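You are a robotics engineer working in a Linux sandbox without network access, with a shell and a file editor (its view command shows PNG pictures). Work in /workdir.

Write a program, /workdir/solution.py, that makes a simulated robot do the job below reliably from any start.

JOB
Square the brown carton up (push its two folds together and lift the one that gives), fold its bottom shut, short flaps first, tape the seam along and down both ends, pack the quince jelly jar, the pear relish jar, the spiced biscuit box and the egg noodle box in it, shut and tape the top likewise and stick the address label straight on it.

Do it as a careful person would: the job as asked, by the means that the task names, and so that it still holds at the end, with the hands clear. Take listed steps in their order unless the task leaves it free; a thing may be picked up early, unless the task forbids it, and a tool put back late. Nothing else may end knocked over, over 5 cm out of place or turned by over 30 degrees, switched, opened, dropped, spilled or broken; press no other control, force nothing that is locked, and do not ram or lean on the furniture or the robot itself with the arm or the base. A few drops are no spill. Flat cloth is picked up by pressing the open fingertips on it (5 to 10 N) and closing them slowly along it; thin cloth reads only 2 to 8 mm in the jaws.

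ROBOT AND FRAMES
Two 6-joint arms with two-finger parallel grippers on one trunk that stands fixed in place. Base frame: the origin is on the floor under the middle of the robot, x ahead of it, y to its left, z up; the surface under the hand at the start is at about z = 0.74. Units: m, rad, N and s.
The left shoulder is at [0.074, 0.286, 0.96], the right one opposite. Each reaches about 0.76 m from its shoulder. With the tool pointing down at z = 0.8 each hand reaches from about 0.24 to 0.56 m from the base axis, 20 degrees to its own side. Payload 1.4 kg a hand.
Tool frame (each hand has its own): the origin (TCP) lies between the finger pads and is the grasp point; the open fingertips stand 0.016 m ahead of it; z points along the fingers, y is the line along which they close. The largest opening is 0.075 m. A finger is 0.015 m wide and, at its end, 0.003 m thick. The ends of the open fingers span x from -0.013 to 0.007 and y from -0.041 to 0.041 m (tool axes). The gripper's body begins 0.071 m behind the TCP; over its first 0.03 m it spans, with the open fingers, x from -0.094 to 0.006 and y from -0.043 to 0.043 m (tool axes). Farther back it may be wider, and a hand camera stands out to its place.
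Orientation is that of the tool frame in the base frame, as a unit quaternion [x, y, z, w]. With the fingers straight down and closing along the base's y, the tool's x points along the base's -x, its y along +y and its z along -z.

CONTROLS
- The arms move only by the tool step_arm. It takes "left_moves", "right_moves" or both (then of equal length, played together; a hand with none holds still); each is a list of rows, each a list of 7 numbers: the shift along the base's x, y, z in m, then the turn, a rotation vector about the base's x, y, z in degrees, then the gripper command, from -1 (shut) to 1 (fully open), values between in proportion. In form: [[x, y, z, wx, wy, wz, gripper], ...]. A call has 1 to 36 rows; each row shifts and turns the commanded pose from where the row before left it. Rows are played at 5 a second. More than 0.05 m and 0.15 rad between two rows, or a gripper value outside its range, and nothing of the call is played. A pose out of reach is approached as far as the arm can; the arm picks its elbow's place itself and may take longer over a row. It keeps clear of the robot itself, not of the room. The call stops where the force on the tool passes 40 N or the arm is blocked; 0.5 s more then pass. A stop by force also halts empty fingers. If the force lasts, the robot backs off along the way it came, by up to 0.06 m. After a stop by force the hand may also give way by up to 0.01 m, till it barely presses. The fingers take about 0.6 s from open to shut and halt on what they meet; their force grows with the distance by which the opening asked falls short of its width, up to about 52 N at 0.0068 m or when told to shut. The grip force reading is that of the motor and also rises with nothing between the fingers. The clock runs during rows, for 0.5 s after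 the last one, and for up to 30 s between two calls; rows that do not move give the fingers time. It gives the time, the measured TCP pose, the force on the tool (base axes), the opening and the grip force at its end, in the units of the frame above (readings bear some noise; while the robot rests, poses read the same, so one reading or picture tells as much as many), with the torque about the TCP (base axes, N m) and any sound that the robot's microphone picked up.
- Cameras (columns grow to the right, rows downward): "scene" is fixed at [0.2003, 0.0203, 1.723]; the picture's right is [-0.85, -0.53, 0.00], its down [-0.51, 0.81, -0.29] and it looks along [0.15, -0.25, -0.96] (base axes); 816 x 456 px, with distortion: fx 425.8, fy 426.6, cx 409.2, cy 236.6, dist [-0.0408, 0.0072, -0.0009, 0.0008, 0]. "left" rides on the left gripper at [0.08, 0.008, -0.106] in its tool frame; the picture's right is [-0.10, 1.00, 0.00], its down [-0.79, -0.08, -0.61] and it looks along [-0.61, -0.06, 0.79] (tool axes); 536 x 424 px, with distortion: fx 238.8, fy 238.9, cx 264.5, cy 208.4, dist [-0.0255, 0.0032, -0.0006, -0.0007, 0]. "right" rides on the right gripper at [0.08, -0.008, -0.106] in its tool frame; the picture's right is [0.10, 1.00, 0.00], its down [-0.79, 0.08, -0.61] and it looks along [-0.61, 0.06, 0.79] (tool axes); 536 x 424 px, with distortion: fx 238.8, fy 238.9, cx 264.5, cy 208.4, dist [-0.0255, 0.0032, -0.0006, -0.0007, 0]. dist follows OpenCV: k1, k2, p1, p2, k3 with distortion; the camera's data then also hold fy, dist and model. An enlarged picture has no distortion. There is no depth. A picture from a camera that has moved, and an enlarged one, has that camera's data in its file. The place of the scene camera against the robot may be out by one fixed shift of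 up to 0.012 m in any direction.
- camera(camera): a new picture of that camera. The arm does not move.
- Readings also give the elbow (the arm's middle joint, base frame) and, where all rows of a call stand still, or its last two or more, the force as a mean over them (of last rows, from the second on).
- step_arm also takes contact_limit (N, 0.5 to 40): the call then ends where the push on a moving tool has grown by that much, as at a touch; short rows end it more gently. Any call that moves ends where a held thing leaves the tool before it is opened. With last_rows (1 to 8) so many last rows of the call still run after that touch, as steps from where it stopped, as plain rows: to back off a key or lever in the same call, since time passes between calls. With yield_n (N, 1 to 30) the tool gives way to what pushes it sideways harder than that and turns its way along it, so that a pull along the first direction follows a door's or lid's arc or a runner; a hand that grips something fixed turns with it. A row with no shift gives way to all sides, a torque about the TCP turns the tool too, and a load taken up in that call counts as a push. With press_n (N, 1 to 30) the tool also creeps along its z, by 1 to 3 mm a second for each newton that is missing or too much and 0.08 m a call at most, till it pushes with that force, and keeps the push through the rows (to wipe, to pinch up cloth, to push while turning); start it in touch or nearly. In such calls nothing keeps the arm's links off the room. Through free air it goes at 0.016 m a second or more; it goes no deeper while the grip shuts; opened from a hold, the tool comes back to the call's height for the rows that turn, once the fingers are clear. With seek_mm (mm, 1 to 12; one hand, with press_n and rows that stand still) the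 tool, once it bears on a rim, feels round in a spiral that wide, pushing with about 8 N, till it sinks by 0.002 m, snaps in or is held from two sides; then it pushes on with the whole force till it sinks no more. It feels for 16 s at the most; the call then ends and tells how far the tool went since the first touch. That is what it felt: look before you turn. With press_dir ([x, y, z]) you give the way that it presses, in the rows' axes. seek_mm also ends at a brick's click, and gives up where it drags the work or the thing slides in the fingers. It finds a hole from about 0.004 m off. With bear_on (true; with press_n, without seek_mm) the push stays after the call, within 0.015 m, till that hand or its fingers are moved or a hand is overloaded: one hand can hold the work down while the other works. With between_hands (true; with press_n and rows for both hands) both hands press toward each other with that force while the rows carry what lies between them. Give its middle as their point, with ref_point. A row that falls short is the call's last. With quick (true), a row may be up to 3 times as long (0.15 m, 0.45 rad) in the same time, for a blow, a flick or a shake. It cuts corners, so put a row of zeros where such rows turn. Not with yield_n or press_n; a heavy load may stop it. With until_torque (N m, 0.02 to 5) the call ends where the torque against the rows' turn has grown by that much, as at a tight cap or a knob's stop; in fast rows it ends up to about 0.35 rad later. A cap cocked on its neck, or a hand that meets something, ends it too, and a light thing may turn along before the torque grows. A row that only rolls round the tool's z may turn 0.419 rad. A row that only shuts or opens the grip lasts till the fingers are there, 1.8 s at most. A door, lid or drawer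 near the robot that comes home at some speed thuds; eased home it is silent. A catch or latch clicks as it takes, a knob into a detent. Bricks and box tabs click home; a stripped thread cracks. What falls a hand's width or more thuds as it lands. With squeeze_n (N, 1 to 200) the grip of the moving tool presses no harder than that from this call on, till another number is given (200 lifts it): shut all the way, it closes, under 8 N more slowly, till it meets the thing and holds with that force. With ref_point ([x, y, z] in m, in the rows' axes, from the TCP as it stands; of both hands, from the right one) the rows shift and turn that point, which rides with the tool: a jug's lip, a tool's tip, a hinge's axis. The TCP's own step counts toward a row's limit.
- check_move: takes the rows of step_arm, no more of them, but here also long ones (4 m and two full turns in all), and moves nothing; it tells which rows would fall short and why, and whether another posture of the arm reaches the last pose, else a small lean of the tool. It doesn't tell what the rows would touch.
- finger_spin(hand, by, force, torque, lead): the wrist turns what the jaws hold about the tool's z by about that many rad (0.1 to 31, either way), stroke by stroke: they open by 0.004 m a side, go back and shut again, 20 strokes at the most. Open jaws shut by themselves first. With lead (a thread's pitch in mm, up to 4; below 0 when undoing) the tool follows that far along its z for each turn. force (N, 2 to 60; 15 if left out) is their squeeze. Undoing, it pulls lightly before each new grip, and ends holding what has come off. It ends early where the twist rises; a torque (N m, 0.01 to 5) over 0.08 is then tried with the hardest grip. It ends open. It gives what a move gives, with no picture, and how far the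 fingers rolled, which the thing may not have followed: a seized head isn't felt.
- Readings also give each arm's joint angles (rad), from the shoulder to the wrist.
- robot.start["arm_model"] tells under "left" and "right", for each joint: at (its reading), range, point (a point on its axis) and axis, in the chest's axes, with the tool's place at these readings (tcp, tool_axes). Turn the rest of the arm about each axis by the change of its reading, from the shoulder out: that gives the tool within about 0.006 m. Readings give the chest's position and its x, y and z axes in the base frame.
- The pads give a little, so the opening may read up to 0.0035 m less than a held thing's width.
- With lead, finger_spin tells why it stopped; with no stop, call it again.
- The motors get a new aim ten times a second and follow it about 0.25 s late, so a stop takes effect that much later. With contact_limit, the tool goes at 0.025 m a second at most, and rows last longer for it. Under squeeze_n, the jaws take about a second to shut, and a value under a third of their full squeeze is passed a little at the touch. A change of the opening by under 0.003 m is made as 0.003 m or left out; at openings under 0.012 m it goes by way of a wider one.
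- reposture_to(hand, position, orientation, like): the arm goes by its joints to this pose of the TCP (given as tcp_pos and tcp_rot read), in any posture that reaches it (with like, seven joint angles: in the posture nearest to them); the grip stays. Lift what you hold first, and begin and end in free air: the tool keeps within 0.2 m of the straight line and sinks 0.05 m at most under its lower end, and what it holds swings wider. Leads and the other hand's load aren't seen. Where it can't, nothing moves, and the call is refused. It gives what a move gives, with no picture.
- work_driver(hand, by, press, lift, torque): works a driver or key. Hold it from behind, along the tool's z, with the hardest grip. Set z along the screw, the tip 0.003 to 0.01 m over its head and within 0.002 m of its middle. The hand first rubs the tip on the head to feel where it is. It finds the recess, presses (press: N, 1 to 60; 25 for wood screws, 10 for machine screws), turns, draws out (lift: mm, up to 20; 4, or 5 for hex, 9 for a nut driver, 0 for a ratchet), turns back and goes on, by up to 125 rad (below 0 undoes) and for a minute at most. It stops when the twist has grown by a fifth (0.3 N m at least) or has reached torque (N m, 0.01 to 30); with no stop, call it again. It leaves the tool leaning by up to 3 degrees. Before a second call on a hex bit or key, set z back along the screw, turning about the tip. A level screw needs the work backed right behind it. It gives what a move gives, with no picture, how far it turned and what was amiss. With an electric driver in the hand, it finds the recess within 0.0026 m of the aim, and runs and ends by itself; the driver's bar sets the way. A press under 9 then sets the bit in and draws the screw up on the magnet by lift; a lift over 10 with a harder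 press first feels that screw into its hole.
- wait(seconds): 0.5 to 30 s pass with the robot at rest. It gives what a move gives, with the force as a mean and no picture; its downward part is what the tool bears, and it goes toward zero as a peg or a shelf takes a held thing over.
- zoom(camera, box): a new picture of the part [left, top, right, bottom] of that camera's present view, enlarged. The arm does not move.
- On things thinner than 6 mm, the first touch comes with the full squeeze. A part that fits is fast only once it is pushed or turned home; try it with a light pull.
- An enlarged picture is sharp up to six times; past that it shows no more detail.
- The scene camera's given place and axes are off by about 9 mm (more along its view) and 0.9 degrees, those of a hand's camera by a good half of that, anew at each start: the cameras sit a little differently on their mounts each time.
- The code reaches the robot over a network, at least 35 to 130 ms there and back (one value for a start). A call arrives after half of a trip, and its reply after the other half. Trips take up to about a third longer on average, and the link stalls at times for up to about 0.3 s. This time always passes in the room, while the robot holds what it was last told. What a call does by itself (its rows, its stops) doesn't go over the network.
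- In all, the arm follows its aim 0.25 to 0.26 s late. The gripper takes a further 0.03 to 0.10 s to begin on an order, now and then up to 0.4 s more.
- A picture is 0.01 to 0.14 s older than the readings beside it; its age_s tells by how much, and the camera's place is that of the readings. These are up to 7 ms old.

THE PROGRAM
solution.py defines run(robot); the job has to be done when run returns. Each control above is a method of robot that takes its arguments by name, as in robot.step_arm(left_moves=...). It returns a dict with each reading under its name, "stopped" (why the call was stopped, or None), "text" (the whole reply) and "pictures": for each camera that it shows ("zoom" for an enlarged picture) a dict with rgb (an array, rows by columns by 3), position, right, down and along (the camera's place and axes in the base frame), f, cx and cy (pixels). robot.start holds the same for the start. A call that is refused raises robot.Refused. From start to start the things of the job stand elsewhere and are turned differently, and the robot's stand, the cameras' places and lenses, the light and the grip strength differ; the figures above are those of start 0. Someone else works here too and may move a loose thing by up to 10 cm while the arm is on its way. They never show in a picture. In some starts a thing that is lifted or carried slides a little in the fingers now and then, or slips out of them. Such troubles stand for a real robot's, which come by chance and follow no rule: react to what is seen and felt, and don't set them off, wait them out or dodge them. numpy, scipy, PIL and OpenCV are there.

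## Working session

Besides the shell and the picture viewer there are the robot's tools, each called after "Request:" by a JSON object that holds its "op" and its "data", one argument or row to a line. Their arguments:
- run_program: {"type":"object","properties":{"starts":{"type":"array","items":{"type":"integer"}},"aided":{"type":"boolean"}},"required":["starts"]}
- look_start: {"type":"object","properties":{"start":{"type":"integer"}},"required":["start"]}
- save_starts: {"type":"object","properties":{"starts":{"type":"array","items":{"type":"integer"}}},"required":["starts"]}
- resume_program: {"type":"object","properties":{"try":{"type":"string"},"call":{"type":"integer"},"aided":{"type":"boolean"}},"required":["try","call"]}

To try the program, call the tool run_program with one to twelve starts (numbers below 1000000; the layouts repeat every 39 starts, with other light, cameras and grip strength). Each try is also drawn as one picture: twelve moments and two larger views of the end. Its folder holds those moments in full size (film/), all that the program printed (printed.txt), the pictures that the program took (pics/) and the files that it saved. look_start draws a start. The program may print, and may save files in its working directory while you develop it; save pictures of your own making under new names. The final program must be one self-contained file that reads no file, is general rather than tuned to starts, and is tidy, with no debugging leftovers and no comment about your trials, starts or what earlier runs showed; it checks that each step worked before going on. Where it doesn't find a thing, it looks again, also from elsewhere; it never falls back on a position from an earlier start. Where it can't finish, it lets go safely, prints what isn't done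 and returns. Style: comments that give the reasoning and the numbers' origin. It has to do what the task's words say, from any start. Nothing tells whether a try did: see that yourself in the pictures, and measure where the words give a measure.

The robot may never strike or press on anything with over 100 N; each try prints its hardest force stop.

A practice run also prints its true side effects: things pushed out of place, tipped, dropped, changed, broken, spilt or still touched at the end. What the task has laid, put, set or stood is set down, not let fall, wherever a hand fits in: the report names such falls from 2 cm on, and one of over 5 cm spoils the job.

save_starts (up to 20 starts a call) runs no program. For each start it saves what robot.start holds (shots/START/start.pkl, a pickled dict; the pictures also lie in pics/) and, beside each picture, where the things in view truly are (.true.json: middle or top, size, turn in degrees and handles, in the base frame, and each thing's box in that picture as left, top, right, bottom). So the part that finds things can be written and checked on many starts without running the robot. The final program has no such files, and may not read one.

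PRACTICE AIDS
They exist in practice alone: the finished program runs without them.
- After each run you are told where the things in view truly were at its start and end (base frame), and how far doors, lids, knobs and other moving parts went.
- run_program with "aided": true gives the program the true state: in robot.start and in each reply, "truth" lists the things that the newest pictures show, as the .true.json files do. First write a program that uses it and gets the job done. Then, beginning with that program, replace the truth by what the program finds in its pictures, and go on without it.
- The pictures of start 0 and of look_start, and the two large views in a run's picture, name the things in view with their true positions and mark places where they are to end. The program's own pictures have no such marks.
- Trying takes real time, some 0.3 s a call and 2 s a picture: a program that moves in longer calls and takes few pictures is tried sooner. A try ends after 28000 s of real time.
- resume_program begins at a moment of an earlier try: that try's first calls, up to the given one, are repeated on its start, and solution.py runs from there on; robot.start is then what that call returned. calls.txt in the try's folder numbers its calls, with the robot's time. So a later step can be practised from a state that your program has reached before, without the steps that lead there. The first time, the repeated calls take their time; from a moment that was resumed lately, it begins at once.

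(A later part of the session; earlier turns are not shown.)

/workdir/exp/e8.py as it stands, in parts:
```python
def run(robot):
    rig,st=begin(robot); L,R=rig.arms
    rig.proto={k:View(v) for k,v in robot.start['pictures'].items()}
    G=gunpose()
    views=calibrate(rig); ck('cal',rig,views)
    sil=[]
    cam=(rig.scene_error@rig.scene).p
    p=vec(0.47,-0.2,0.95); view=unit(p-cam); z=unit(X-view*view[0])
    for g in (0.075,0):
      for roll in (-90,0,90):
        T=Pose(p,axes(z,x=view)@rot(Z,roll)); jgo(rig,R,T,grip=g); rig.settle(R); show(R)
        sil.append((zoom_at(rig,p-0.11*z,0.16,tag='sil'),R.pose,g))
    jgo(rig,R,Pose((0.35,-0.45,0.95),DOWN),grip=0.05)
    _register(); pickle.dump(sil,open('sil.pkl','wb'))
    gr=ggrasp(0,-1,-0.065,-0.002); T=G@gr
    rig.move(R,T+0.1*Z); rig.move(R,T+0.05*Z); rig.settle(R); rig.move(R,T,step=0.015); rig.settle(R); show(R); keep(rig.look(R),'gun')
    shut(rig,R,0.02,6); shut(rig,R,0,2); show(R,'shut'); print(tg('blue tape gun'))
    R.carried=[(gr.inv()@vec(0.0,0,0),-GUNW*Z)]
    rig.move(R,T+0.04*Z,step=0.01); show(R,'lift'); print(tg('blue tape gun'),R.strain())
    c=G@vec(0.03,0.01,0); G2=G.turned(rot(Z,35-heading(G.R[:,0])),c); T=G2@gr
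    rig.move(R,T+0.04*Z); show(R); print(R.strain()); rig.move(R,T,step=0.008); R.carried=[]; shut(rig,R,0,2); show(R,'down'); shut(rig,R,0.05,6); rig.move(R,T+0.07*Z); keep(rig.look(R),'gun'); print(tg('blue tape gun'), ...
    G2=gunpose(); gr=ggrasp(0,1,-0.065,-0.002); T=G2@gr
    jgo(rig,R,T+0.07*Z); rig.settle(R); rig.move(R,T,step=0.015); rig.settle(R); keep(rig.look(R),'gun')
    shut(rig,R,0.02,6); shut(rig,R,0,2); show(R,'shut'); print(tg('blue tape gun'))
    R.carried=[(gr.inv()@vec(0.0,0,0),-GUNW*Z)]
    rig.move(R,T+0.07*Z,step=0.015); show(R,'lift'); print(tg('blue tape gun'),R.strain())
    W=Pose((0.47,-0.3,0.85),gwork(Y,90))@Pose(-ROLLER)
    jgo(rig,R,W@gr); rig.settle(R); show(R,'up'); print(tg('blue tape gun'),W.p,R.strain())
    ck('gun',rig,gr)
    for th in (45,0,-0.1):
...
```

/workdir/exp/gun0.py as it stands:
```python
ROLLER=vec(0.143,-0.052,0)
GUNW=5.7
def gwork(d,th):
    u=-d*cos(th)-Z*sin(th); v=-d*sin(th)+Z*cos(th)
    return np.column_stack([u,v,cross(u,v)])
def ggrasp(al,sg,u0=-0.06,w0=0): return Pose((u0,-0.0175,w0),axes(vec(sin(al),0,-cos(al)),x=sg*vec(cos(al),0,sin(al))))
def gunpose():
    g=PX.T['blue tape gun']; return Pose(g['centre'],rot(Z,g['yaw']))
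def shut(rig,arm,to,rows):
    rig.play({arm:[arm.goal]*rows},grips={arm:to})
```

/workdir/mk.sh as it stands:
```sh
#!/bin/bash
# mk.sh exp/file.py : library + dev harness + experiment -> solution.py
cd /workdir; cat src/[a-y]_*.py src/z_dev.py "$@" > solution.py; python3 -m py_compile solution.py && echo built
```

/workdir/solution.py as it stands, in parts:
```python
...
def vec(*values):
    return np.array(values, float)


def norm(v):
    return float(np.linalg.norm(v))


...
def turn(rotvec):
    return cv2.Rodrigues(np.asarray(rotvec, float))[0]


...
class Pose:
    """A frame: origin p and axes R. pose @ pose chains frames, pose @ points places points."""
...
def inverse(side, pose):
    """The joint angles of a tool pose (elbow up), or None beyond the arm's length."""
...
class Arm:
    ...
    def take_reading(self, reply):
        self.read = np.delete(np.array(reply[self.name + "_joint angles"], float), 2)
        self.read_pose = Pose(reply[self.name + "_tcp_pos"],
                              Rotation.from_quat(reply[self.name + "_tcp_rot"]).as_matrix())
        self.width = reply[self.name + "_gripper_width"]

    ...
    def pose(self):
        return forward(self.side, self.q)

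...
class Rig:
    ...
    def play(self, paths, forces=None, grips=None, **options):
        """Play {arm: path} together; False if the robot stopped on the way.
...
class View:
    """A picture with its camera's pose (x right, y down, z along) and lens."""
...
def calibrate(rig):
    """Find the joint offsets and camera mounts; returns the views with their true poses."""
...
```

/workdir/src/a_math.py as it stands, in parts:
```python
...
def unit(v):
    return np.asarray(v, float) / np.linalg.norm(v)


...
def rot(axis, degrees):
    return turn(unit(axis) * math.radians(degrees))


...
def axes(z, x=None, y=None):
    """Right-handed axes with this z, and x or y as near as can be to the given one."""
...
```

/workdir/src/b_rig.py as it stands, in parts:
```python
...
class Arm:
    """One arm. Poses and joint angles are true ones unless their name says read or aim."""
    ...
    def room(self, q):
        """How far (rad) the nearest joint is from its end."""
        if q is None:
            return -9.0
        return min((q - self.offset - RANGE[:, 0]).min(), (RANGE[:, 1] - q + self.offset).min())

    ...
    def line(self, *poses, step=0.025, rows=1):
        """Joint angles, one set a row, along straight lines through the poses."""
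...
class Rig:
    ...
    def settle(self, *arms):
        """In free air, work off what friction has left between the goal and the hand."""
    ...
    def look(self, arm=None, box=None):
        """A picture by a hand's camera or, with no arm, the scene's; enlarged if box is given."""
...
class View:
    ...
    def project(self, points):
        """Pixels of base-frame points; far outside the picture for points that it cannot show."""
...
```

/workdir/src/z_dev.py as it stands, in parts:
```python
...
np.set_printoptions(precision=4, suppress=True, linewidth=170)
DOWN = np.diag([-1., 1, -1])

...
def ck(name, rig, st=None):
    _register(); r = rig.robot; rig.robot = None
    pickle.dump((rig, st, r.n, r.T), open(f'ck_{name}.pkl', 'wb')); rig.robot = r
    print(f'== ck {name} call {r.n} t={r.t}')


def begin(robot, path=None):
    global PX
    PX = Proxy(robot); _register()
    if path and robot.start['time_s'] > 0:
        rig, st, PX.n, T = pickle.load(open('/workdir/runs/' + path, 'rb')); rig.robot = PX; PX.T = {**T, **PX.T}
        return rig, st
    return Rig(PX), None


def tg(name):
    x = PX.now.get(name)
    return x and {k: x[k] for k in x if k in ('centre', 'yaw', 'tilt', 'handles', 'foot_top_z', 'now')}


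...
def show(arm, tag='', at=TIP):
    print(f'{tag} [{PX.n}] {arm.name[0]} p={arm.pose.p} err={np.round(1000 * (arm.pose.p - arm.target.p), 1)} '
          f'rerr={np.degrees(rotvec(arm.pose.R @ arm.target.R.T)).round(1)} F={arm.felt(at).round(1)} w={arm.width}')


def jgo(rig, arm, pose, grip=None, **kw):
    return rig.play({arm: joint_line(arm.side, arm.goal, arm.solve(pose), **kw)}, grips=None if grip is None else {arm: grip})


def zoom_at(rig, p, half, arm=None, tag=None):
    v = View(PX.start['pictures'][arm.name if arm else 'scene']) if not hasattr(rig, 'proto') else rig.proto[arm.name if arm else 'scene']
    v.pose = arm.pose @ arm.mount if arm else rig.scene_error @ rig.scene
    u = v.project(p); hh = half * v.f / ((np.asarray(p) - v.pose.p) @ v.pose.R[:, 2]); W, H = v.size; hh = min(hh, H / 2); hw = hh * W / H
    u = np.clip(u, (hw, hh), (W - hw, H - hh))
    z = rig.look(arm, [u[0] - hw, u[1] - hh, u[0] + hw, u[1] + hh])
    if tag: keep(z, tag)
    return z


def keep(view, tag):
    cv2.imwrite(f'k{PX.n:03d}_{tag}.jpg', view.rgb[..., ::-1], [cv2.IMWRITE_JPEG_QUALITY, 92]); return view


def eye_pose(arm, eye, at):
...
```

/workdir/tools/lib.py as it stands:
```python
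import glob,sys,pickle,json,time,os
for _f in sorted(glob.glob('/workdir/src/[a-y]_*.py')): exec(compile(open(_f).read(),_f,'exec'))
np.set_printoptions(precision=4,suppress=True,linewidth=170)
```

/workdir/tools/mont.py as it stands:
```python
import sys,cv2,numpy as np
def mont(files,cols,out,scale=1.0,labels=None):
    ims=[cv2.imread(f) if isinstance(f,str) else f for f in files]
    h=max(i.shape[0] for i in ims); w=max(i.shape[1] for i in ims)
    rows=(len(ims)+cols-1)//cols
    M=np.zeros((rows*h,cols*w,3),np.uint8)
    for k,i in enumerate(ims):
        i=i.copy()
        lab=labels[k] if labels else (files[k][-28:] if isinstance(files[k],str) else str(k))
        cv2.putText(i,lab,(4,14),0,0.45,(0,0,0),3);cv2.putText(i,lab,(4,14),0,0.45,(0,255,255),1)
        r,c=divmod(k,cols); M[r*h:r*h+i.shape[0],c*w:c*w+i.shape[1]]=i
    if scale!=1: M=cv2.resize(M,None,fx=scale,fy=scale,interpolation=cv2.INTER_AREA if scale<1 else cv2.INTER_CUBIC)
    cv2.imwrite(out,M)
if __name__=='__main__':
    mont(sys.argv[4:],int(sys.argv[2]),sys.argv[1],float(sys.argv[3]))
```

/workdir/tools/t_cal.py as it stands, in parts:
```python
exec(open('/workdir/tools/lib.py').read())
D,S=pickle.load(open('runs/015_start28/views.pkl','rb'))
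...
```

```bash
cd /workdir; cat > tools/dry.py <<'E'
"""dry.py [start] : run solution.py against a kinematic mock (catches typos and reach errors)"""
import sys,pickle,runpy,os,copy,re,json,glob,numpy as np
exec(open('/workdir/tools/lib.py').read())
class Mock:
    class Refused(Exception): pass
    def __init__(s,n,ck):
        s.start=pickle.load(open(f'/workdir/shots/{n}/start.pkl','rb')); s.t=0; s.rows=0
        T={}
        for f in glob.glob(f'/workdir/shots/{n}/pics/*.true.json'):
            for x in json.load(open(f))['things']: T[x['name']]=x
        s.truth=s.start['truth']=list(T.values())
        s.pose={h:Pose(s.start[h+'_tcp_pos'],Rotation.from_quat(s.start[h+'_tcp_rot']).as_matrix()) for h in('left','right')}; s.g={'left':1,'right':1}
        if ck:
            import types; m=sys.modules.setdefault('sol',types.ModuleType('sol')); m.__getattr__=lambda k: globals().get(k) or type(k,(),{})
            rig,_,_,T=pickle.load(open('/workdir/runs/'+ck,'rb')); del sys.modules['sol']
            s.pose={a.name:a.aim for a in rig.arms}; s.start['time_s']=s.t=1
            s.truth=s.start['truth']=list(T.values())
    def rep(s,**k):
        r=dict(s.start); r.update(stopped=None,text='',time_s=round(s.t,1),truth=s.truth)
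        for h,sd in(('left',-1),('right',1)):
            q=inverse(sd,s.pose[h]); r[h+'_joint angles']=np.insert(q,2,0).tolist(); r[h+'_tcp_pos']=s.pose[h].p.tolist(); r[h+'_tcp_rot']=Rotation.from_matrix(s.pose[h].R).as_quat().tolist(); r[h+'_gripper_width']=(s.g[h]+1)*0.0375
        r.update(k); return r
    def step_arm(s,**kw):
        for h in('left','right'):
            for r in kw.get(h+'_moves',[]):
                assert norm(r[:3])<=0.05 and norm(np.radians(r[3:6]))<=0.15 and abs(r[6])<=1
                s.pose[h]=Pose(s.pose[h].p+r[:3],turn(np.radians(r[3:6]))@s.pose[h].R); s.g[h]=r[6]
        s.t+=0.5+0.2*max(len(kw.get(h+'_moves',[])) for h in('left','right')); return s.rep()
    def wait(s,seconds): s.t+=seconds; return s.rep()
    def check_move(s,**kw): return s.rep(text='every row is in reach')
    def camera(s,camera): return s.rep(pictures={camera:s.start['pictures'][camera]})
    def zoom(s,camera,box): return s.rep(pictures={'zoom':s.start['pictures'][camera]})
src=open('/workdir/solution.py').read()
m=re.findall(r"begin\(robot, *'([^']+)'",src); ck=m[-1] if m else None
n=int(re.search(r'start(\d+)',ck).group(1))%39 if ck else int(sys.argv[1])
os.makedirs('/tmp/dry',exist_ok=True); os.chdir('/tmp/dry')
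g=runpy.run_path('/workdir/solution.py'); mk=Mock(n,ck); G=g['run'].__globals__; G['DRY']=True
if not ck:
    def nocal(rig):
        rig.play({arm: G['joint_line'](arm.side, arm.goal, G['PARKED']) for arm in rig.arms}); return []
    G['calibrate']=nocal
import io,contextlib
buf=io.StringIO()
try:
    with contextlib.redirect_stdout(buf if '-v' not in sys.argv else sys.stdout): g['run'](mk)
    print('dry run ok, robot time',round(mk.t))
except Exception:
    import traceback; print(buf.getvalue()[-600:]); print(traceback.format_exc()[-900:])
E
sed -i 's/^DOWN = np.diag/DRY = False\nDOWN = np.diag/' src/z_dev.py
python3 - <<'E'
import re
s=open('/workdir/exp/e8.py').read()
s=s.replace("rig,st=begin(robot); L","rig,st=begin(robot,'016_start28/ck_cal.pkl'); L").replace("    rig.proto={k:View(v) for k,v in robot.start['pictures'].items()}\n","").replace("    views=calibrate(rig); ck('cal',rig,views)\n","").replace("p=vec(0.47,-0.2,0.95)","p=vec(0.55,-0.2,0.95)")
open('/workdir/exp/e8.py','w').write(s)
E
./mk.sh exp/gun0.py exp/e8.py; python3 tools/dry.py
```

```text
built

most recent call last):
  File "/workdir/tools/dry.py", line 45, in <module>
    with contextlib.redirect_stdout(buf if '-v' not in sys.argv else sys.stdout): g['run'](mk)
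                                                                                  ~~~~~~~~^^^^
  File "/workdir/solution.py", line 705, in run
    T=Pose(p,axes(z,x=view)@rot(Z,roll)); jgo(rig,R,T,grip=g); rig.settle(R); show(R)
                                          ~~~^^^^^^^^^^^^^^^^
  File "/workdir/solution.py", line 662, in jgo
    return rig.play({arm: joint_line(arm.side, arm.goal, arm.solve(pose), **kw)}, grips=None if grip is None else {arm: grip})
                                                         ~~~~~~~~~^^^^^^
  File "/workdir/solution.py", line 235, in solve
    raise Trouble(f"the {self.name} hand cannot reach {np.round(pose.p, 2)}")
sol.Trouble: the right hand cannot reach [ 0.55 -0.2   0.95]
```

```bash
cd /workdir; python3 - <<'E'
exec(open('/workdir/tools/lib.py').read())
S=pickle.load(open('shots/28/start.pkl','rb')); cam=S['pictures']['scene']['position']; print(cam)
for p in (vec(.55,-.2,.95),vec(.55,-.3,.95),vec(.52,-.3,1.0),vec(.5,-.3,.93)):
  view=unit(p-cam); z=unit(X-view*view[0])
  print(p,z,[np.degrees(inverse(1,Pose(p,axes(z,x=view)@rot(Z,r)))).round() for r in(-90,0,90)])
E
```

```text
[0.1835 0.0416 1.8287]
[ 0.55 -0.2   0.95] [0.9278 0.0989 0.3598] [array([  21.,   58.,  125., -115.,  103., -112.]), array([  16.,   45.,  136., -112.,  100.,  -20.]), array([   7.,   52.,  133., -115.,   91.,   73.])]
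[ 0.55 -0.3   0.95] [0.932  0.1313 0.3377] [array([   3.,   57.,  131., -118.,   86., -111.]), array([  -1.,   43.,  140., -112.,   81.,  -19.]), array([ -11.,   50.,  133., -113.,   72.,   74.])]
[ 0.52 -0.3   1.  ] [0.9362 0.1339 0.3249] [array([   3.,   43.,  143., -114.,   86., -112.]), array([  -1.,   26.,  148., -104.,   81.,  -21.]), array([ -12.,   34.,  143., -107.,   71.,   73.])]
[ 0.5  -0.3   0.93] [0.9499 0.1111 0.2923] [array([   5.,   60.,  142., -129.,   88., -111.]), array([  -1.,   44.,  151., -122.,   83.,  -20.]), array([ -12.,   51.,  144., -123.,   72.,   74.])]
```

```bash
cd /workdir; python3 - <<'E'
exec(open('/workdir/tools/lib.py').read())
S=pickle.load(open('shots/28/start.pkl','rb')); cam=S['pictures']['scene']['position']; arm=Arm('right'); out=[]
for x in np.arange(0.35,0.56,0.05):
 for y in np.arange(-0.45,0.1,0.05):
  for zz in (0.95,1.0,1.05):
   for a in range(-90,130,15):
    p=vec(x,y,zz); view=unit(p-cam); z=rot(Z,a)@X; z=unit(z-view*(view@z))
    out.append((min(arm.room(inverse(1,Pose(p,axes(z,x=view)@rot(Z,r)))) for r in(-90,0,90)),x,y,zz,a))
print(np.array(sorted(out)[::-1][:5]))
E
```

```text
[[ 0.3258  0.35    0.05    1.05   75.    ]
 [ 0.2944  0.35   -0.      1.05   60.    ]
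 [ 0.2915  0.35    0.05    1.05   90.    ]
 [ 0.2887  0.4     0.05    1.05   75.    ]
 [ 0.2742  0.35   -0.      1.05   75.    ]]
```

```bash
cd /workdir; sed -i "s/p=vec(0.55,-0.2,0.95); view=unit(p-cam); z=unit(X-view\*view\[0\])/p=vec(0.42,0.0,1.05); view=unit(p-cam); z=rot(Z,60)@X; z=unit(z-view*(view@z))/" exp/e8.py; ./mk.sh exp/gun0.py exp/e8.py; python3 tools/dry.py
```

```text
built
 -9.6] w=0.0
{'centre': [0.475, -0.551, 0.777], 'yaw': -11.0, 'tilt': 0, 'foot_top_z': [0.748, 0.806], 'handles': [[0.38, -0.551, 0.777]]} [-0.      4.3165  2.8007  0.16    0.179  -0.0177]
 [64] r p=[ 0.4519 -0.6266  0.8388] err=[ 7.5 -2.6 23.8] rerr=[-0.9 -2.6  0.6] F=[-1.1 -1.3 -6.2] w=0.0
[-0.      2.9006  2.6525 -0.0051  0.1876  0.0739]
down [66] r p=[ 0.4445 -0.6242  0.775 ] err=[ 0.2 -0.3 -0. ] rerr=[0.  0.  0.5] F=[-0.   0.1  0.1] w=0.0
{'centre': [0.475, -0.551, 0.777], 'yaw': -11.0, 'tilt': 0, 'foot_top_z': [0.748, 0.806], 'handles': [[0.38, -0.551, 0.777]]} [ 0.4875 -0.5723  0.777 ]

Traceback (most recent call last):
  File "/workdir/tools/dry.py", line 45, in <module>
    with contextlib.redirect_stdout(buf if '-v' not in sys.argv else sys.stdout): g['run'](mk)
                                                                                  ~~~~~~~~^^^^
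  File "/workdir/solution.py", line 717, in run
    jgo(rig,R,T+0.07*Z); rig.settle(R); rig.move(R,T,step=0.015); rig.settle(R); keep(rig.look(R),'gun')
    ~~~^^^^^^^^^^^^^^^^
  File "/workdir/solution.py", line 662, in jgo
    return rig.play({arm: joint_line(arm.side, arm.goal, arm.solve(pose), **kw)}, grips=None if grip is None else {arm: grip})
                                                         ~~~~~~~~~^^^^^^
  File "/workdir/solution.py", line 235, in solve
    raise Trouble(f"the {self.name} hand cannot reach {np.round(pose.p, 2)}")
sol.Trouble: the right hand cannot reach [ 0.41 -0.56  0.84]
```

```bash
cd /workdir; sed -i "s/G2=gunpose(); gr=ggrasp(0,1/G2=G2 if DRY else gunpose(); gr=ggrasp(0,1/; s/heading(G.R\[:,0\])),c); T=G2@gr/heading(G.R[:,0])),c)-0.04*X+0.015*Y; T=G2@gr/" exp/e8.py; ./mk.sh exp/gun0.py exp/e8.py; python3 tools/dry.py
```

```text
built
dry run ok, robot time 90
```

Request:
{"op": "resume_program", "data": {
  "try": "runs/016_start28",
  "call": 36,
  "aided": true
}}

```text
start 28: the program ran to its end; ended at 184 s after 79 calls; force stops 0; side effects: parcel gun is still touched; picture: runs/017_start28/film.png
truly, at the start (base frame, m): quince jelly jar middle [0.365, 0.137, 0.782], turned -95.0 degrees; brown carton inside top [0.434, -0.153, 0.811], turned -115.0 degrees; pear relish jar middle [0.358, 0.042, 0.782], turned -95.0 degrees; spiced biscuit box middle [0.45, 0.135, 0.776], turned -95.0 degrees; egg noodle box middle [0.442, 0.025, 0.781], turned -95.0 degrees; address label middle [0.566, 0.073, 0.823], turned -95.0 degrees; brown carton back bottom flap middle [0.342, -0.259, 0.75], turned to 0.0 degrees (shut 90.0, open 0.0); brown carton back wall middle [0.419, -0.294, 0.75],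 turned to 178.0 degrees (shut 90.0, open 0.0); brown carton front bottom flap middle [0.398, -0.136, 0.742], turned to 0.0 degrees (shut 90.0, open 0.0); brown carton left bottom flap middle [0.413, -0.113, 0.748], turned to 0.0 degrees (shut 90.0, open 0.0); brown carton left wall middle [0.486, -0.146, 0.748], turned to 2.0 degrees (shut 90.0, open 0.0); brown carton back top flap middle [0.496, -0.33, 0.75], turned to 0.0 degrees (shut 90.0, open 0.0); brown carton front top flap middle [0.552, -0.207, 0.742], turned to 0.0 degrees (shut 90.0, open 0.0); brown carton left top flap middle [0.56, -0.18, 0.748], turned to 0.0 degrees (shut 90.0, open 0.0); blue tape gun middle [0.475, -0.551, 0.777], turned -11.0 degrees; parts board middle [0.491, 0.079, 0.744], turned -95.0 degrees
truly, at the end (base frame, m): quince jelly jar middle [0.365, 0.137, 0.782], turned -95.0 degrees; brown carton inside top [0.434, -0.153, 0.811], turned -115.0 degrees; pear relish jar middle [0.358, 0.042, 0.782], turned -95.0 degrees; spiced biscuit box middle [0.45, 0.135, 0.776], turned -95.0 degrees; egg noodle box middle [0.442, 0.025, 0.781], turned -95.0 degrees; address label middle [0.566, 0.073, 0.823], turned -95.0 degrees; blue tape gun middle [0.479, -0.119, 0.953], turned -87.0 degrees; brown carton left wall middle [0.486, -0.146, 0.748], turned to 2.0 degrees (shut 90.0, open 0.0); brown carton left bottom flap middle [0.413, -0.113, 0.748], turned to 0.0 degrees (shut 90.0, open 0.0); brown carton front bottom flap middle [0.398, -0.136, 0.742], turned to 0.0 degrees (shut 90.0, open 0.0); brown carton left top flap middle [0.56, -0.18, 0.748], turned to 0.0 degrees (shut 90.0, open 0.0); label feeder middle [0.592, 0.071, 0.785], turned -95.0 degrees; brown carton front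 top flap middle [0.552, -0.207, 0.742], turned to 0.0 degrees (shut 90.0, open 0.0); parts board middle [0.491, 0.079, 0.744], turned -95.0 degrees; brown carton back wall middle [0.419, -0.294, 0.75], turned to 178.0 degrees (shut 90.0, open 0.0); brown carton back bottom flap middle [0.342, -0.259, 0.75], turned to 0.0 degrees (shut 90.0, open 0.0)
truly, parts that move: brown carton back bottom flap turns from 90 (shut) to 0 (open) degrees: 0 at the start, 0 to 0 on the way, 0 at the end; brown carton back wall turns from 90 (shut) to 0 (open) degrees: 178 at the start, 178 to 178 on the way, 178 at the end; brown carton front bottom flap turns from 90 (shut) to 0 (open) degrees: 0 at the start, 0 to 0 on the way, 0 at the end; brown carton left bottom flap turns from 90 (shut) to 0 (open) degrees: 0 at the start, 0 to 0 on the way, 0 at the end; brown carton left wall turns from 90 (shut) to 0 (open) degrees: 2 at the start, 2 to 2 on the way, 2 at the end; brown carton back top flap turns from 90 (shut) to 0 (open) degrees: 0 at the start, 0 to 0 on the way, 0 at the end; brown carton front top flap turns from 90 (shut) to 0 (open) degrees: 0 at the start, 0 to 0 on the way, 0 at the end; brown carton left top flap turns from 90 (shut) to 0 (open) degrees: 0 at the start, 0 to 0 on the way, 0 at the end
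[80] r p=[ 0.4094 -0.5548  0.7976] err=[  1.5   1.  -17.4] rerr=[ 0.4  0.3 -0.5] F=[-0.8  0.3  5.4] w=0.0218
{'centre': [0.483, -0.538, 0.792], 'yaw': -10.0, 'tilt': 1, 'foot_top_z': [0.76, 0.824], 'handles': [[0.388, -0.538, 0.793]]} [-0.1306 -2.8623 -0.1904  0.4228  0.0689 -0.1095]
 [81] r p=[ 0.4105 -0.6067  0.8007] err=[  6.1   2.2 -14.3] rerr=[ 0.1 -0.4 -0.1] F=[-1.4  0.7  3.5] w=0.0218
[-0.7477 -2.2928  0.0675  0.4807  0.0944 -0.1321]
down [83] r p=[ 0.4119 -0.609   0.7808] err=[ 7.6 -0.1  5.8] rerr=[-0.7 -0.9  0.2] F=[-0.6 -0.6 -3. ] w=0.0218
{'centre': [0.465, -0.552, 0.777], 'yaw': 36.0, 'tilt': 0, 'foot_top_z': [0.748, 0.806], 'handles': [[0.4, -0.622, 0.777]]} [ 0.4475 -0.5573  0.777 ]
shut [97] r p=[ 0.4224 -0.6045  0.7755] err=[-0.3 -0.2  0.5] rerr=[ 0.3  0.1 -0.3] F=[ 0.3 -0.1 -0.9] w=0.0218
{'centre': [0.466, -0.553, 0.777], 'yaw': 37.0, 'tilt': 0, 'foot_top_z': [0.748, 0.806], 'handles': [[0.402, -0.623, 0.777]]}
lift [98] r p=[ 0.4249 -0.6043  0.849 ] err=[2.2 0.1 4. ] rerr=[ 0.4 -0.5 -0.3] F=[-0.1 -0.1 -2.3] w=0.0218
{'centre': [0.469, -0.554, 0.851], 'yaw': 37.0, 'tilt': 1, 'foot_top_z': [0.82, 0.882], 'handles': [[0.405, -0.624, 0.85]]} [ 0.0277 -0.0088  1.4845 -0.0217  0.1542 -0.0973]
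up [102] r p=[ 0.4717 -0.3341  1.0584] err=[-0.3  0.4  0.4] rerr=[-0.3 -0.3  0. ] F=[ 0.5  0.1 -0.6] w=0.0218
{'centre': [0.486, -0.336, 1.024], 'yaw': -9.0, 'tilt': 93, 'foot_top_z': [0.869, 1.179], 'handles': [[0.481, -0.318, 1.117]]} [ 0.47  -0.352  0.993] [-0.1591  0.1074 -0.2511  0.1385 -0.0242  0.0511]
== ck gun call 102 t=168.4
th [106] r p=[ 0.4719 -0.1773  1.0774] err=[-0.1 -0.   5.9] rerr=[ 0.3 -0.9 -0.1] F=[-0.3 -0.4 -0.7] w=0.0218
{'centre': [0.481, -0.205, 1.065], 'yaw': -85.0, 'tilt': 93, 'foot_top_z': [0.911, 1.219], 'handles': [[0.475, -0.127, 1.12]]} [ 0.47   -0.2357  1.0379] [-0.0772  0.5614  0.3788  0.1523  0.0872  0.021 ]
th [110] r p=[ 0.4724 -0.092   0.9314] err=[ 0.4  0.  -3.1] rerr=[-1.1  0.7  0. ] F=[-0.4 -0.3 -2.4] w=0.0218
{'centre': [0.479, -0.119, 0.954], 'yaw': -87.0, 'tilt': 90, 'foot_top_z': [0.889, 1.019], 'handles': [[0.475, -0.026, 0.935]]} [ 0.47  -0.157  0.952] [ 0.0664 -0.2552  0.1682  0.4677  0.0893  0.0695]
th [114] r p=[ 0.4724 -0.092   0.9312] err=[ 0.4 -0.  -3. ] rerr=[-0.7  0.7  0. ] F=[-0.4 -0.3 -2.9] w=0.0218
{'centre': [0.479, -0.119, 0.953], 'yaw': -87.0, 'tilt': 90, 'foot_top_z': [0.889, 1.018], 'handles': [[0.475, -0.026, 0.935]]} [ 0.47   -0.1569  0.9518] [ 0.0759 -0.1081  0.14    0.5686  0.0905  0.0125]
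```

```bash
cd /workdir; head -9 runs/017_start28/printed.txt | cut -c1-200; cat >> tools/lib.py <<'E'
import types
_m=sys.modules.setdefault('sol',types.ModuleType('sol')); _m.__getattr__=lambda k,_g=globals(): _g[k] if k in _g else type(k,(),{})
E
python3 - <<'E'
exec(open('/workdir/tools/lib.py').read())
sys.path.insert(0,'tools'); from mont import mont
sil=pickle.load(open('runs/017_start28/sil.pkl','rb')); ims=[]
for k,(v,T,g) in enumerate(sil):
    side=k%3!=1
    s=2500; zz,aa=np.meshgrid(np.arange(-0.26,0.04,1/s),np.arange(-0.12,0.12,1/s) if side else np.arange(-0.12,0.12,1/s))
    P=np.stack([aa,0*aa,zz],-1) if side else np.stack([-0.044*np.clip(-zz/0.07,0,1),aa,zz],-1)
    uv=v.project(T@P).astype(np.float32); im=cv2.remap(v.rgb[...,::-1],uv[...,0],uv[...,1],1); im=(255*(im/255.)**0.6).astype(np.uint8)
    for z in np.arange(-0.26,0.04,0.02): x=int((z+0.26)*s); cv2.line(im,(x,0),(x,600),(0,255,255) if abs(z)>1e-6 else (0,0,255),1); cv2.putText(im,f'{z*100:.0f}',(x+2,596),0,0.4,(0,0,255))
    for a in np.arange(-0.12,0.12,0.02): y=int((a+0.12)*s); cv2.line(im,(0,y),(750,y),(0,255,255) if abs(a)>1e-6 else (0,0,255),1); cv2.putText(im,f'{a*100:.0f}',(730,y+12),0,0.4,(0,0,255))
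    ims.append(im)
mont([ims[0],ims[1],ims[5],ims[4]],2,'view/a.jpg')
E
```

```text
 [40] r p=[0.4187 0.0003 1.0505] err=[-1.3  0.3  0.5] rerr=[ 0.1 -0.4  0.2] F=[ 1.1  0.9 -0.2] w=0.0749
 [45] r p=[ 0.4198 -0.0001  1.0502] err=[-0.2 -0.1  0.2] rerr=[0.1 0.3 0.1] F=[0.6 0.6 0.1] w=0.0749
 [50] r p=[ 0.4196 -0.0003  1.0514] err=[-0.4 -0.3  1.4] rerr=[ 0.1 -0.   0.3] F=[ 0.6  0.7 -0. ] w=0.0749
 [55] r p=[ 0.4193 -0.0001  1.0486] err=[-0.7 -0.1 -1.4] rerr=[-0.3  0.3 -0. ] F=[0.2 0.2 0.4] w=0.0
 [60] r p=[0.4198 0.0004 1.0544] err=[-0.2  0.4  4.4] rerr=[ 0.4 -0.5  0.2] F=[ 0.4  0.2 -0.2] w=0.0
 [65] r p=[ 0.4206 -0.0004  1.0495] err=[ 0.6 -0.4 -0.5] rerr=[-0.1  0.4  0. ] F=[0.1 0.3 0.4] w=0.0
 [76] r p=[ 0.4073 -0.5563  0.7806] err=[-0.5 -0.6  5.6] rerr=[-0.2 -0.   0.3] F=[ 0.1 -0.  -1.7] w=0.0502
shut [79] r p=[ 0.4067 -0.5613  0.7803] err=[-1.2 -5.5  5.3] rerr=[-1.1 -0.2 -0.9] F=[ 0.2  0.6 -1.3] w=0.0218
{'centre': [0.48, -0.544, 0.777], 'yaw': -11.0, 'tilt': 0, 'foot_top_z': [0.747, 0.807], 'handles': [[0.385, -0.543, 0.777]]}
```

View /workdir/view/a.jpg

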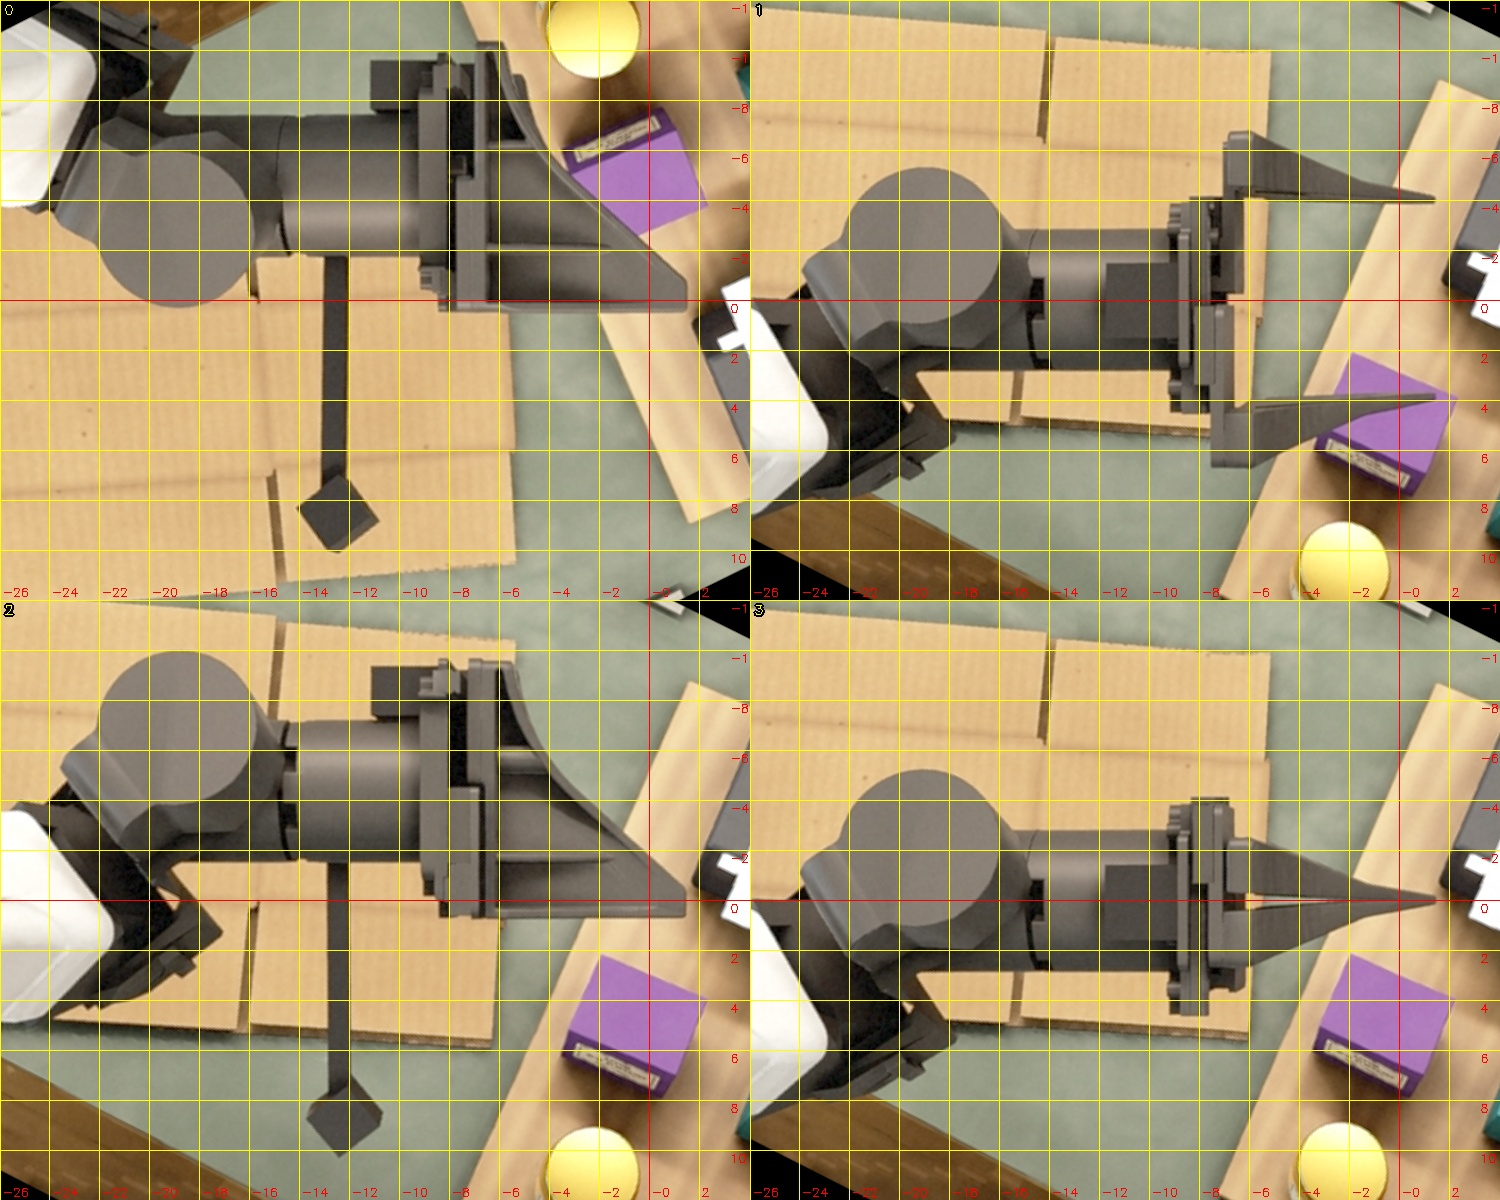

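```bash
cd /workdir
ls runs/017_start28/ runs/017_start28/film; python3 tools/mont.py view/a.jpg 2 0.9 runs/017_start28/*head.jpg runs/017_start28/film/{09,10}*.png $(ls runs/017_start28/*gun.jpg | tail -1)
```

```text
runs/017_start28/:
calls.txt
ck_gun.pkl
film
film.png
k041_sil.jpg
k046_sil.jpg
k051_sil.jpg
k056_sil.jpg
k061_sil.jpg
k066_sil.jpg
k077_gun.jpg
k086_gun.jpg
k095_gun.jpg
k115_head.jpg
pics
printed.txt
sil.pkl
solution.py

runs/017_start28/film:
00_0s.png
01_13s.png
02_27s.png
03_48s.png
04_61s.png
05_78s.png
06_95s.png
07_108s.png
08_123s.png
09_147s.png
10_165s.png
11_184s.png
```

View /workdir/view/a.jpg

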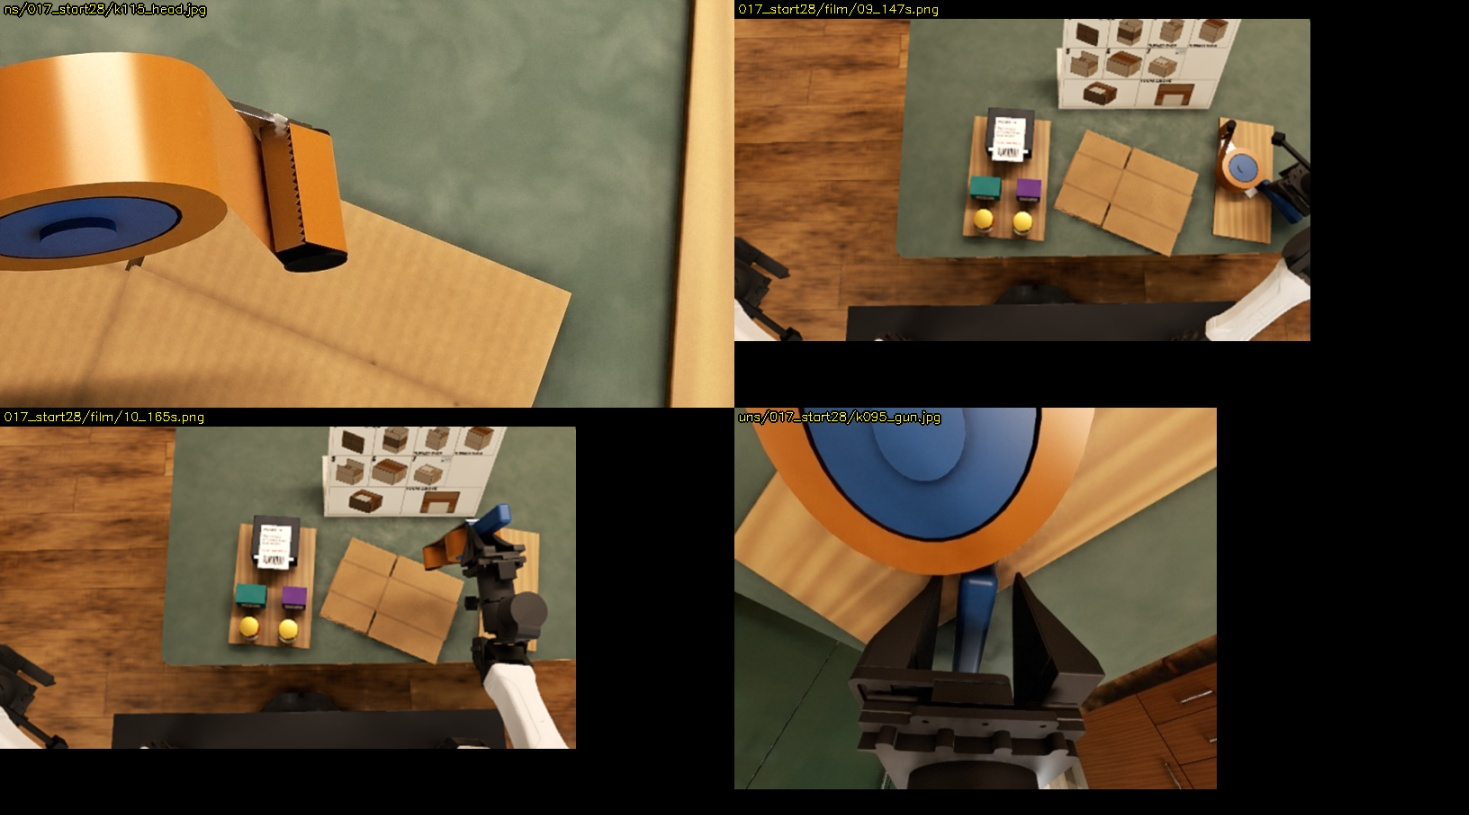

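```bash
cd /workdir; cat >> src/z_dev.py <<'E'


def mark(view, pts, col=(255, 0, 0)):
    for u in view.project(np.array(pts)).reshape(-1, 2):
        if abs(u).max() < 5000: cv2.drawMarker(view.rgb, (int(round(u[0])), int(round(u[1]))), col, cv2.MARKER_CROSS, 9, 1)
    return view


def hand_marks(view, arm):
    w = arm.width / 2
    return mark(view, arm.pose @ np.array([[x, s * y, z] for s in (1, -1) for x, y, z in ((0.006, w, 0.015), (-0.008, w, 0.015), (0.006, w + 0.025, -0.06), (-0.096, w + 0.025, -0.06))] + [[0.085, 0, -0.125]]))
E
cat > exp/e9.py <<'E'
def run(robot):
    rig,gr=begin(robot,'017_start28/ck_gun.pkl'); L,R=rig.arms
    rig.play({R:[R.goal]}); show(R); print(tg('blue tape gun'),R.read,R.offset,R.q)
    keep(rig.look(R),'own')
    z=zoom_at(rig,R.pose.p-0.03*X,0.12); hand_marks(z,R); g=tg('blue tape gun'); g and mark(z,[g['centre'],g['handles'][0]],(0,255,0)); keep(z,'z')
    jgo(rig,L,eye_pose(L,vec(0.40,-0.02,1.05),vec(0.47,-0.33,0.96))); rig.settle(L)
    z=rig.look(L); hand_marks(z,R); g and mark(z,[g['centre'],g['handles'][0]],(0,255,0)); keep(z,'l')
    z=zoom_at(rig,R.pose.p-0.06*Z,0.14,L); hand_marks(z,R); g and mark(z,[g['centre'],g['handles'][0]],(0,255,0)); keep(z,'l')
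E
./mk.sh exp/gun0.py exp/e9.py; python3 tools/dry.py
```

```text
built
dry run ok, robot time 8
```

Request:
{"op": "resume_program", "data": {
  "try": "runs/017_start28",
  "call": 102,
  "aided": true
}}

```text
start 28: the program ran to its end; ended at 177 s after 7 calls; force stops 0; side effects: parcel gun is still touched; picture: runs/018_start28/film.png
truly, at the start (base frame, m): quince jelly jar middle [0.365, 0.137, 0.782], turned -95.0 degrees; brown carton inside top [0.434, -0.153, 0.811], turned -115.0 degrees; pear relish jar middle [0.358, 0.042, 0.782], turned -95.0 degrees; spiced biscuit box middle [0.45, 0.135, 0.776], turned -95.0 degrees; egg noodle box middle [0.442, 0.025, 0.781], turned -95.0 degrees; address label middle [0.566, 0.073, 0.823], turned -95.0 degrees; brown carton back bottom flap middle [0.342, -0.259, 0.75], turned to 0.0 degrees (shut 90.0, open 0.0); brown carton back wall middle [0.419, -0.294, 0.75], turned to 178.0 degrees (shut 90.0, open 0.0); brown carton front bottom flap middle [0.398, -0.136, 0.742], turned to 0.0 degrees (shut 90.0, open 0.0); brown carton left bottom flap middle [0.413, -0.113, 0.748], turned to 0.0 degrees (shut 90.0, open 0.0); brown carton left wall middle [0.486, -0.146, 0.748], turned to 2.0 degrees (shut 90.0, open 0.0); brown carton back top flap middle [0.496, -0.33, 0.75], turned to 0.0 degrees (shut 90.0, open 0.0); brown carton front top flap middle [0.552, -0.207, 0.742], turned to 0.0 degrees (shut 90.0, open 0.0); brown carton left top flap middle [0.56, -0.18, 0.748], turned to 0.0 degrees (shut 90.0, open 0.0); blue tape gun middle [0.475, -0.551, 0.777], turned -11.0 degrees; parts board middle [0.491, 0.079, 0.744], turned -95.0 degrees
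truly, at the end (base frame, m): quince jelly jar middle [0.365, 0.137, 0.782], turned -95.0 degrees; brown carton inside top [0.434, -0.153, 0.811], turned -115.0 degrees; spiced biscuit box middle [0.45, 0.135, 0.776], turned -95.0 degrees; egg noodle box middle [0.442, 0.025, 0.781], turned -95.0 degrees; address label middle [0.566, 0.073, 0.823], turned -95.0 degrees; blue tape gun middle [0.486, -0.336, 1.023], turned -9.0 degrees; brown carton left bottom flap middle [0.413, -0.113, 0.748], turned to 0.0 degrees (shut 90.0, open 0.0); brown carton left wall middle [0.486, -0.146, 0.748], turned to 2.0 degrees (shut 90.0, open 0.0); brown carton front bottom flap middle [0.398, -0.136, 0.742], turned to 0.0 degrees (shut 90.0, open 0.0); brown carton left top flap middle [0.56, -0.18, 0.748], turned to 0.0 degrees (shut 90.0, open 0.0); brown carton back bottom flap middle [0.342, -0.259, 0.75], turned to 0.0 degrees (shut 90.0, open 0.0); brown carton front top flap middle [0.552, -0.207, 0.742], turned to 0.0 degrees (shut 90.0, open 0.0); brown carton back wall middle [0.419, -0.294, 0.75], turned to 178.0 degrees (shut 90.0, open 0.0); brown carton back top flap middle [0.496, -0.33, 0.75], turned to 0.0 degrees (shut 90.0, open 0.0); label feeder middle [0.592, 0.071, 0.785], turned -95.0 degrees; parts board middle [0.491, 0.079, 0.744], turned -95.0 degrees
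truly, parts that move: brown carton back bottom flap turns from 90 (shut) to 0 (open) degrees: 0 at the start, 0 to 0 on the way, 0 at the end; brown carton back wall turns from 90 (shut) to 0 (open) degrees: 178 at the start, 178 to 178 on the way, 178 at the end; brown carton front bottom flap turns from 90 (shut) to 0 (open) degrees: 0 at the start, 0 to 0 on the way, 0 at the end; brown carton left bottom flap turns from 90 (shut) to 0 (open) degrees: 0 at the start, 0 to 0 on the way, 0 at the end; brown carton left wall turns from 90 (shut) to 0 (open) degrees: 2 at the start, 2 to 2 on the way, 2 at the end; brown carton back top flap turns from 90 (shut) to 0 (open) degrees: 0 at the start, 0 to 0 on the way, 0 at the end; brown carton front top flap turns from 90 (shut) to 0 (open) degrees: 0 at the start, 0 to 0 on the way, 0 at the end; brown carton left top flap turns from 90 (shut) to 0 (open) degrees: 0 at the start, 0 to 0 on the way, 0 at the end
 [103] r p=[ 0.4717 -0.3341  1.0584] err=[-0.3  0.4  0.4] rerr=[-0.3 -0.3  0. ] F=[ 0.5  0.1 -0.6] w=0.0218
{'centre': [0.486, -0.336, 1.024], 'yaw': -9.0, 'tilt': 93, 'foot_top_z': [0.868, 1.179], 'handles': [[0.481, -0.318, 1.117]]} [-0.115 -0.286  2.546 -0.784  1.403 -0.002] [-0.018   0.004  -0.0066  0.0536  0.0301 -0.0028] [-0.1376 -0.277   2.5512 -0.7085  1.433  -0.004 ]
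```

```bash
cd /workdir; python3 tools/mont.py view/a.jpg 2 0.9 runs/018*/k*.jpg
```

```text
(no output)
```

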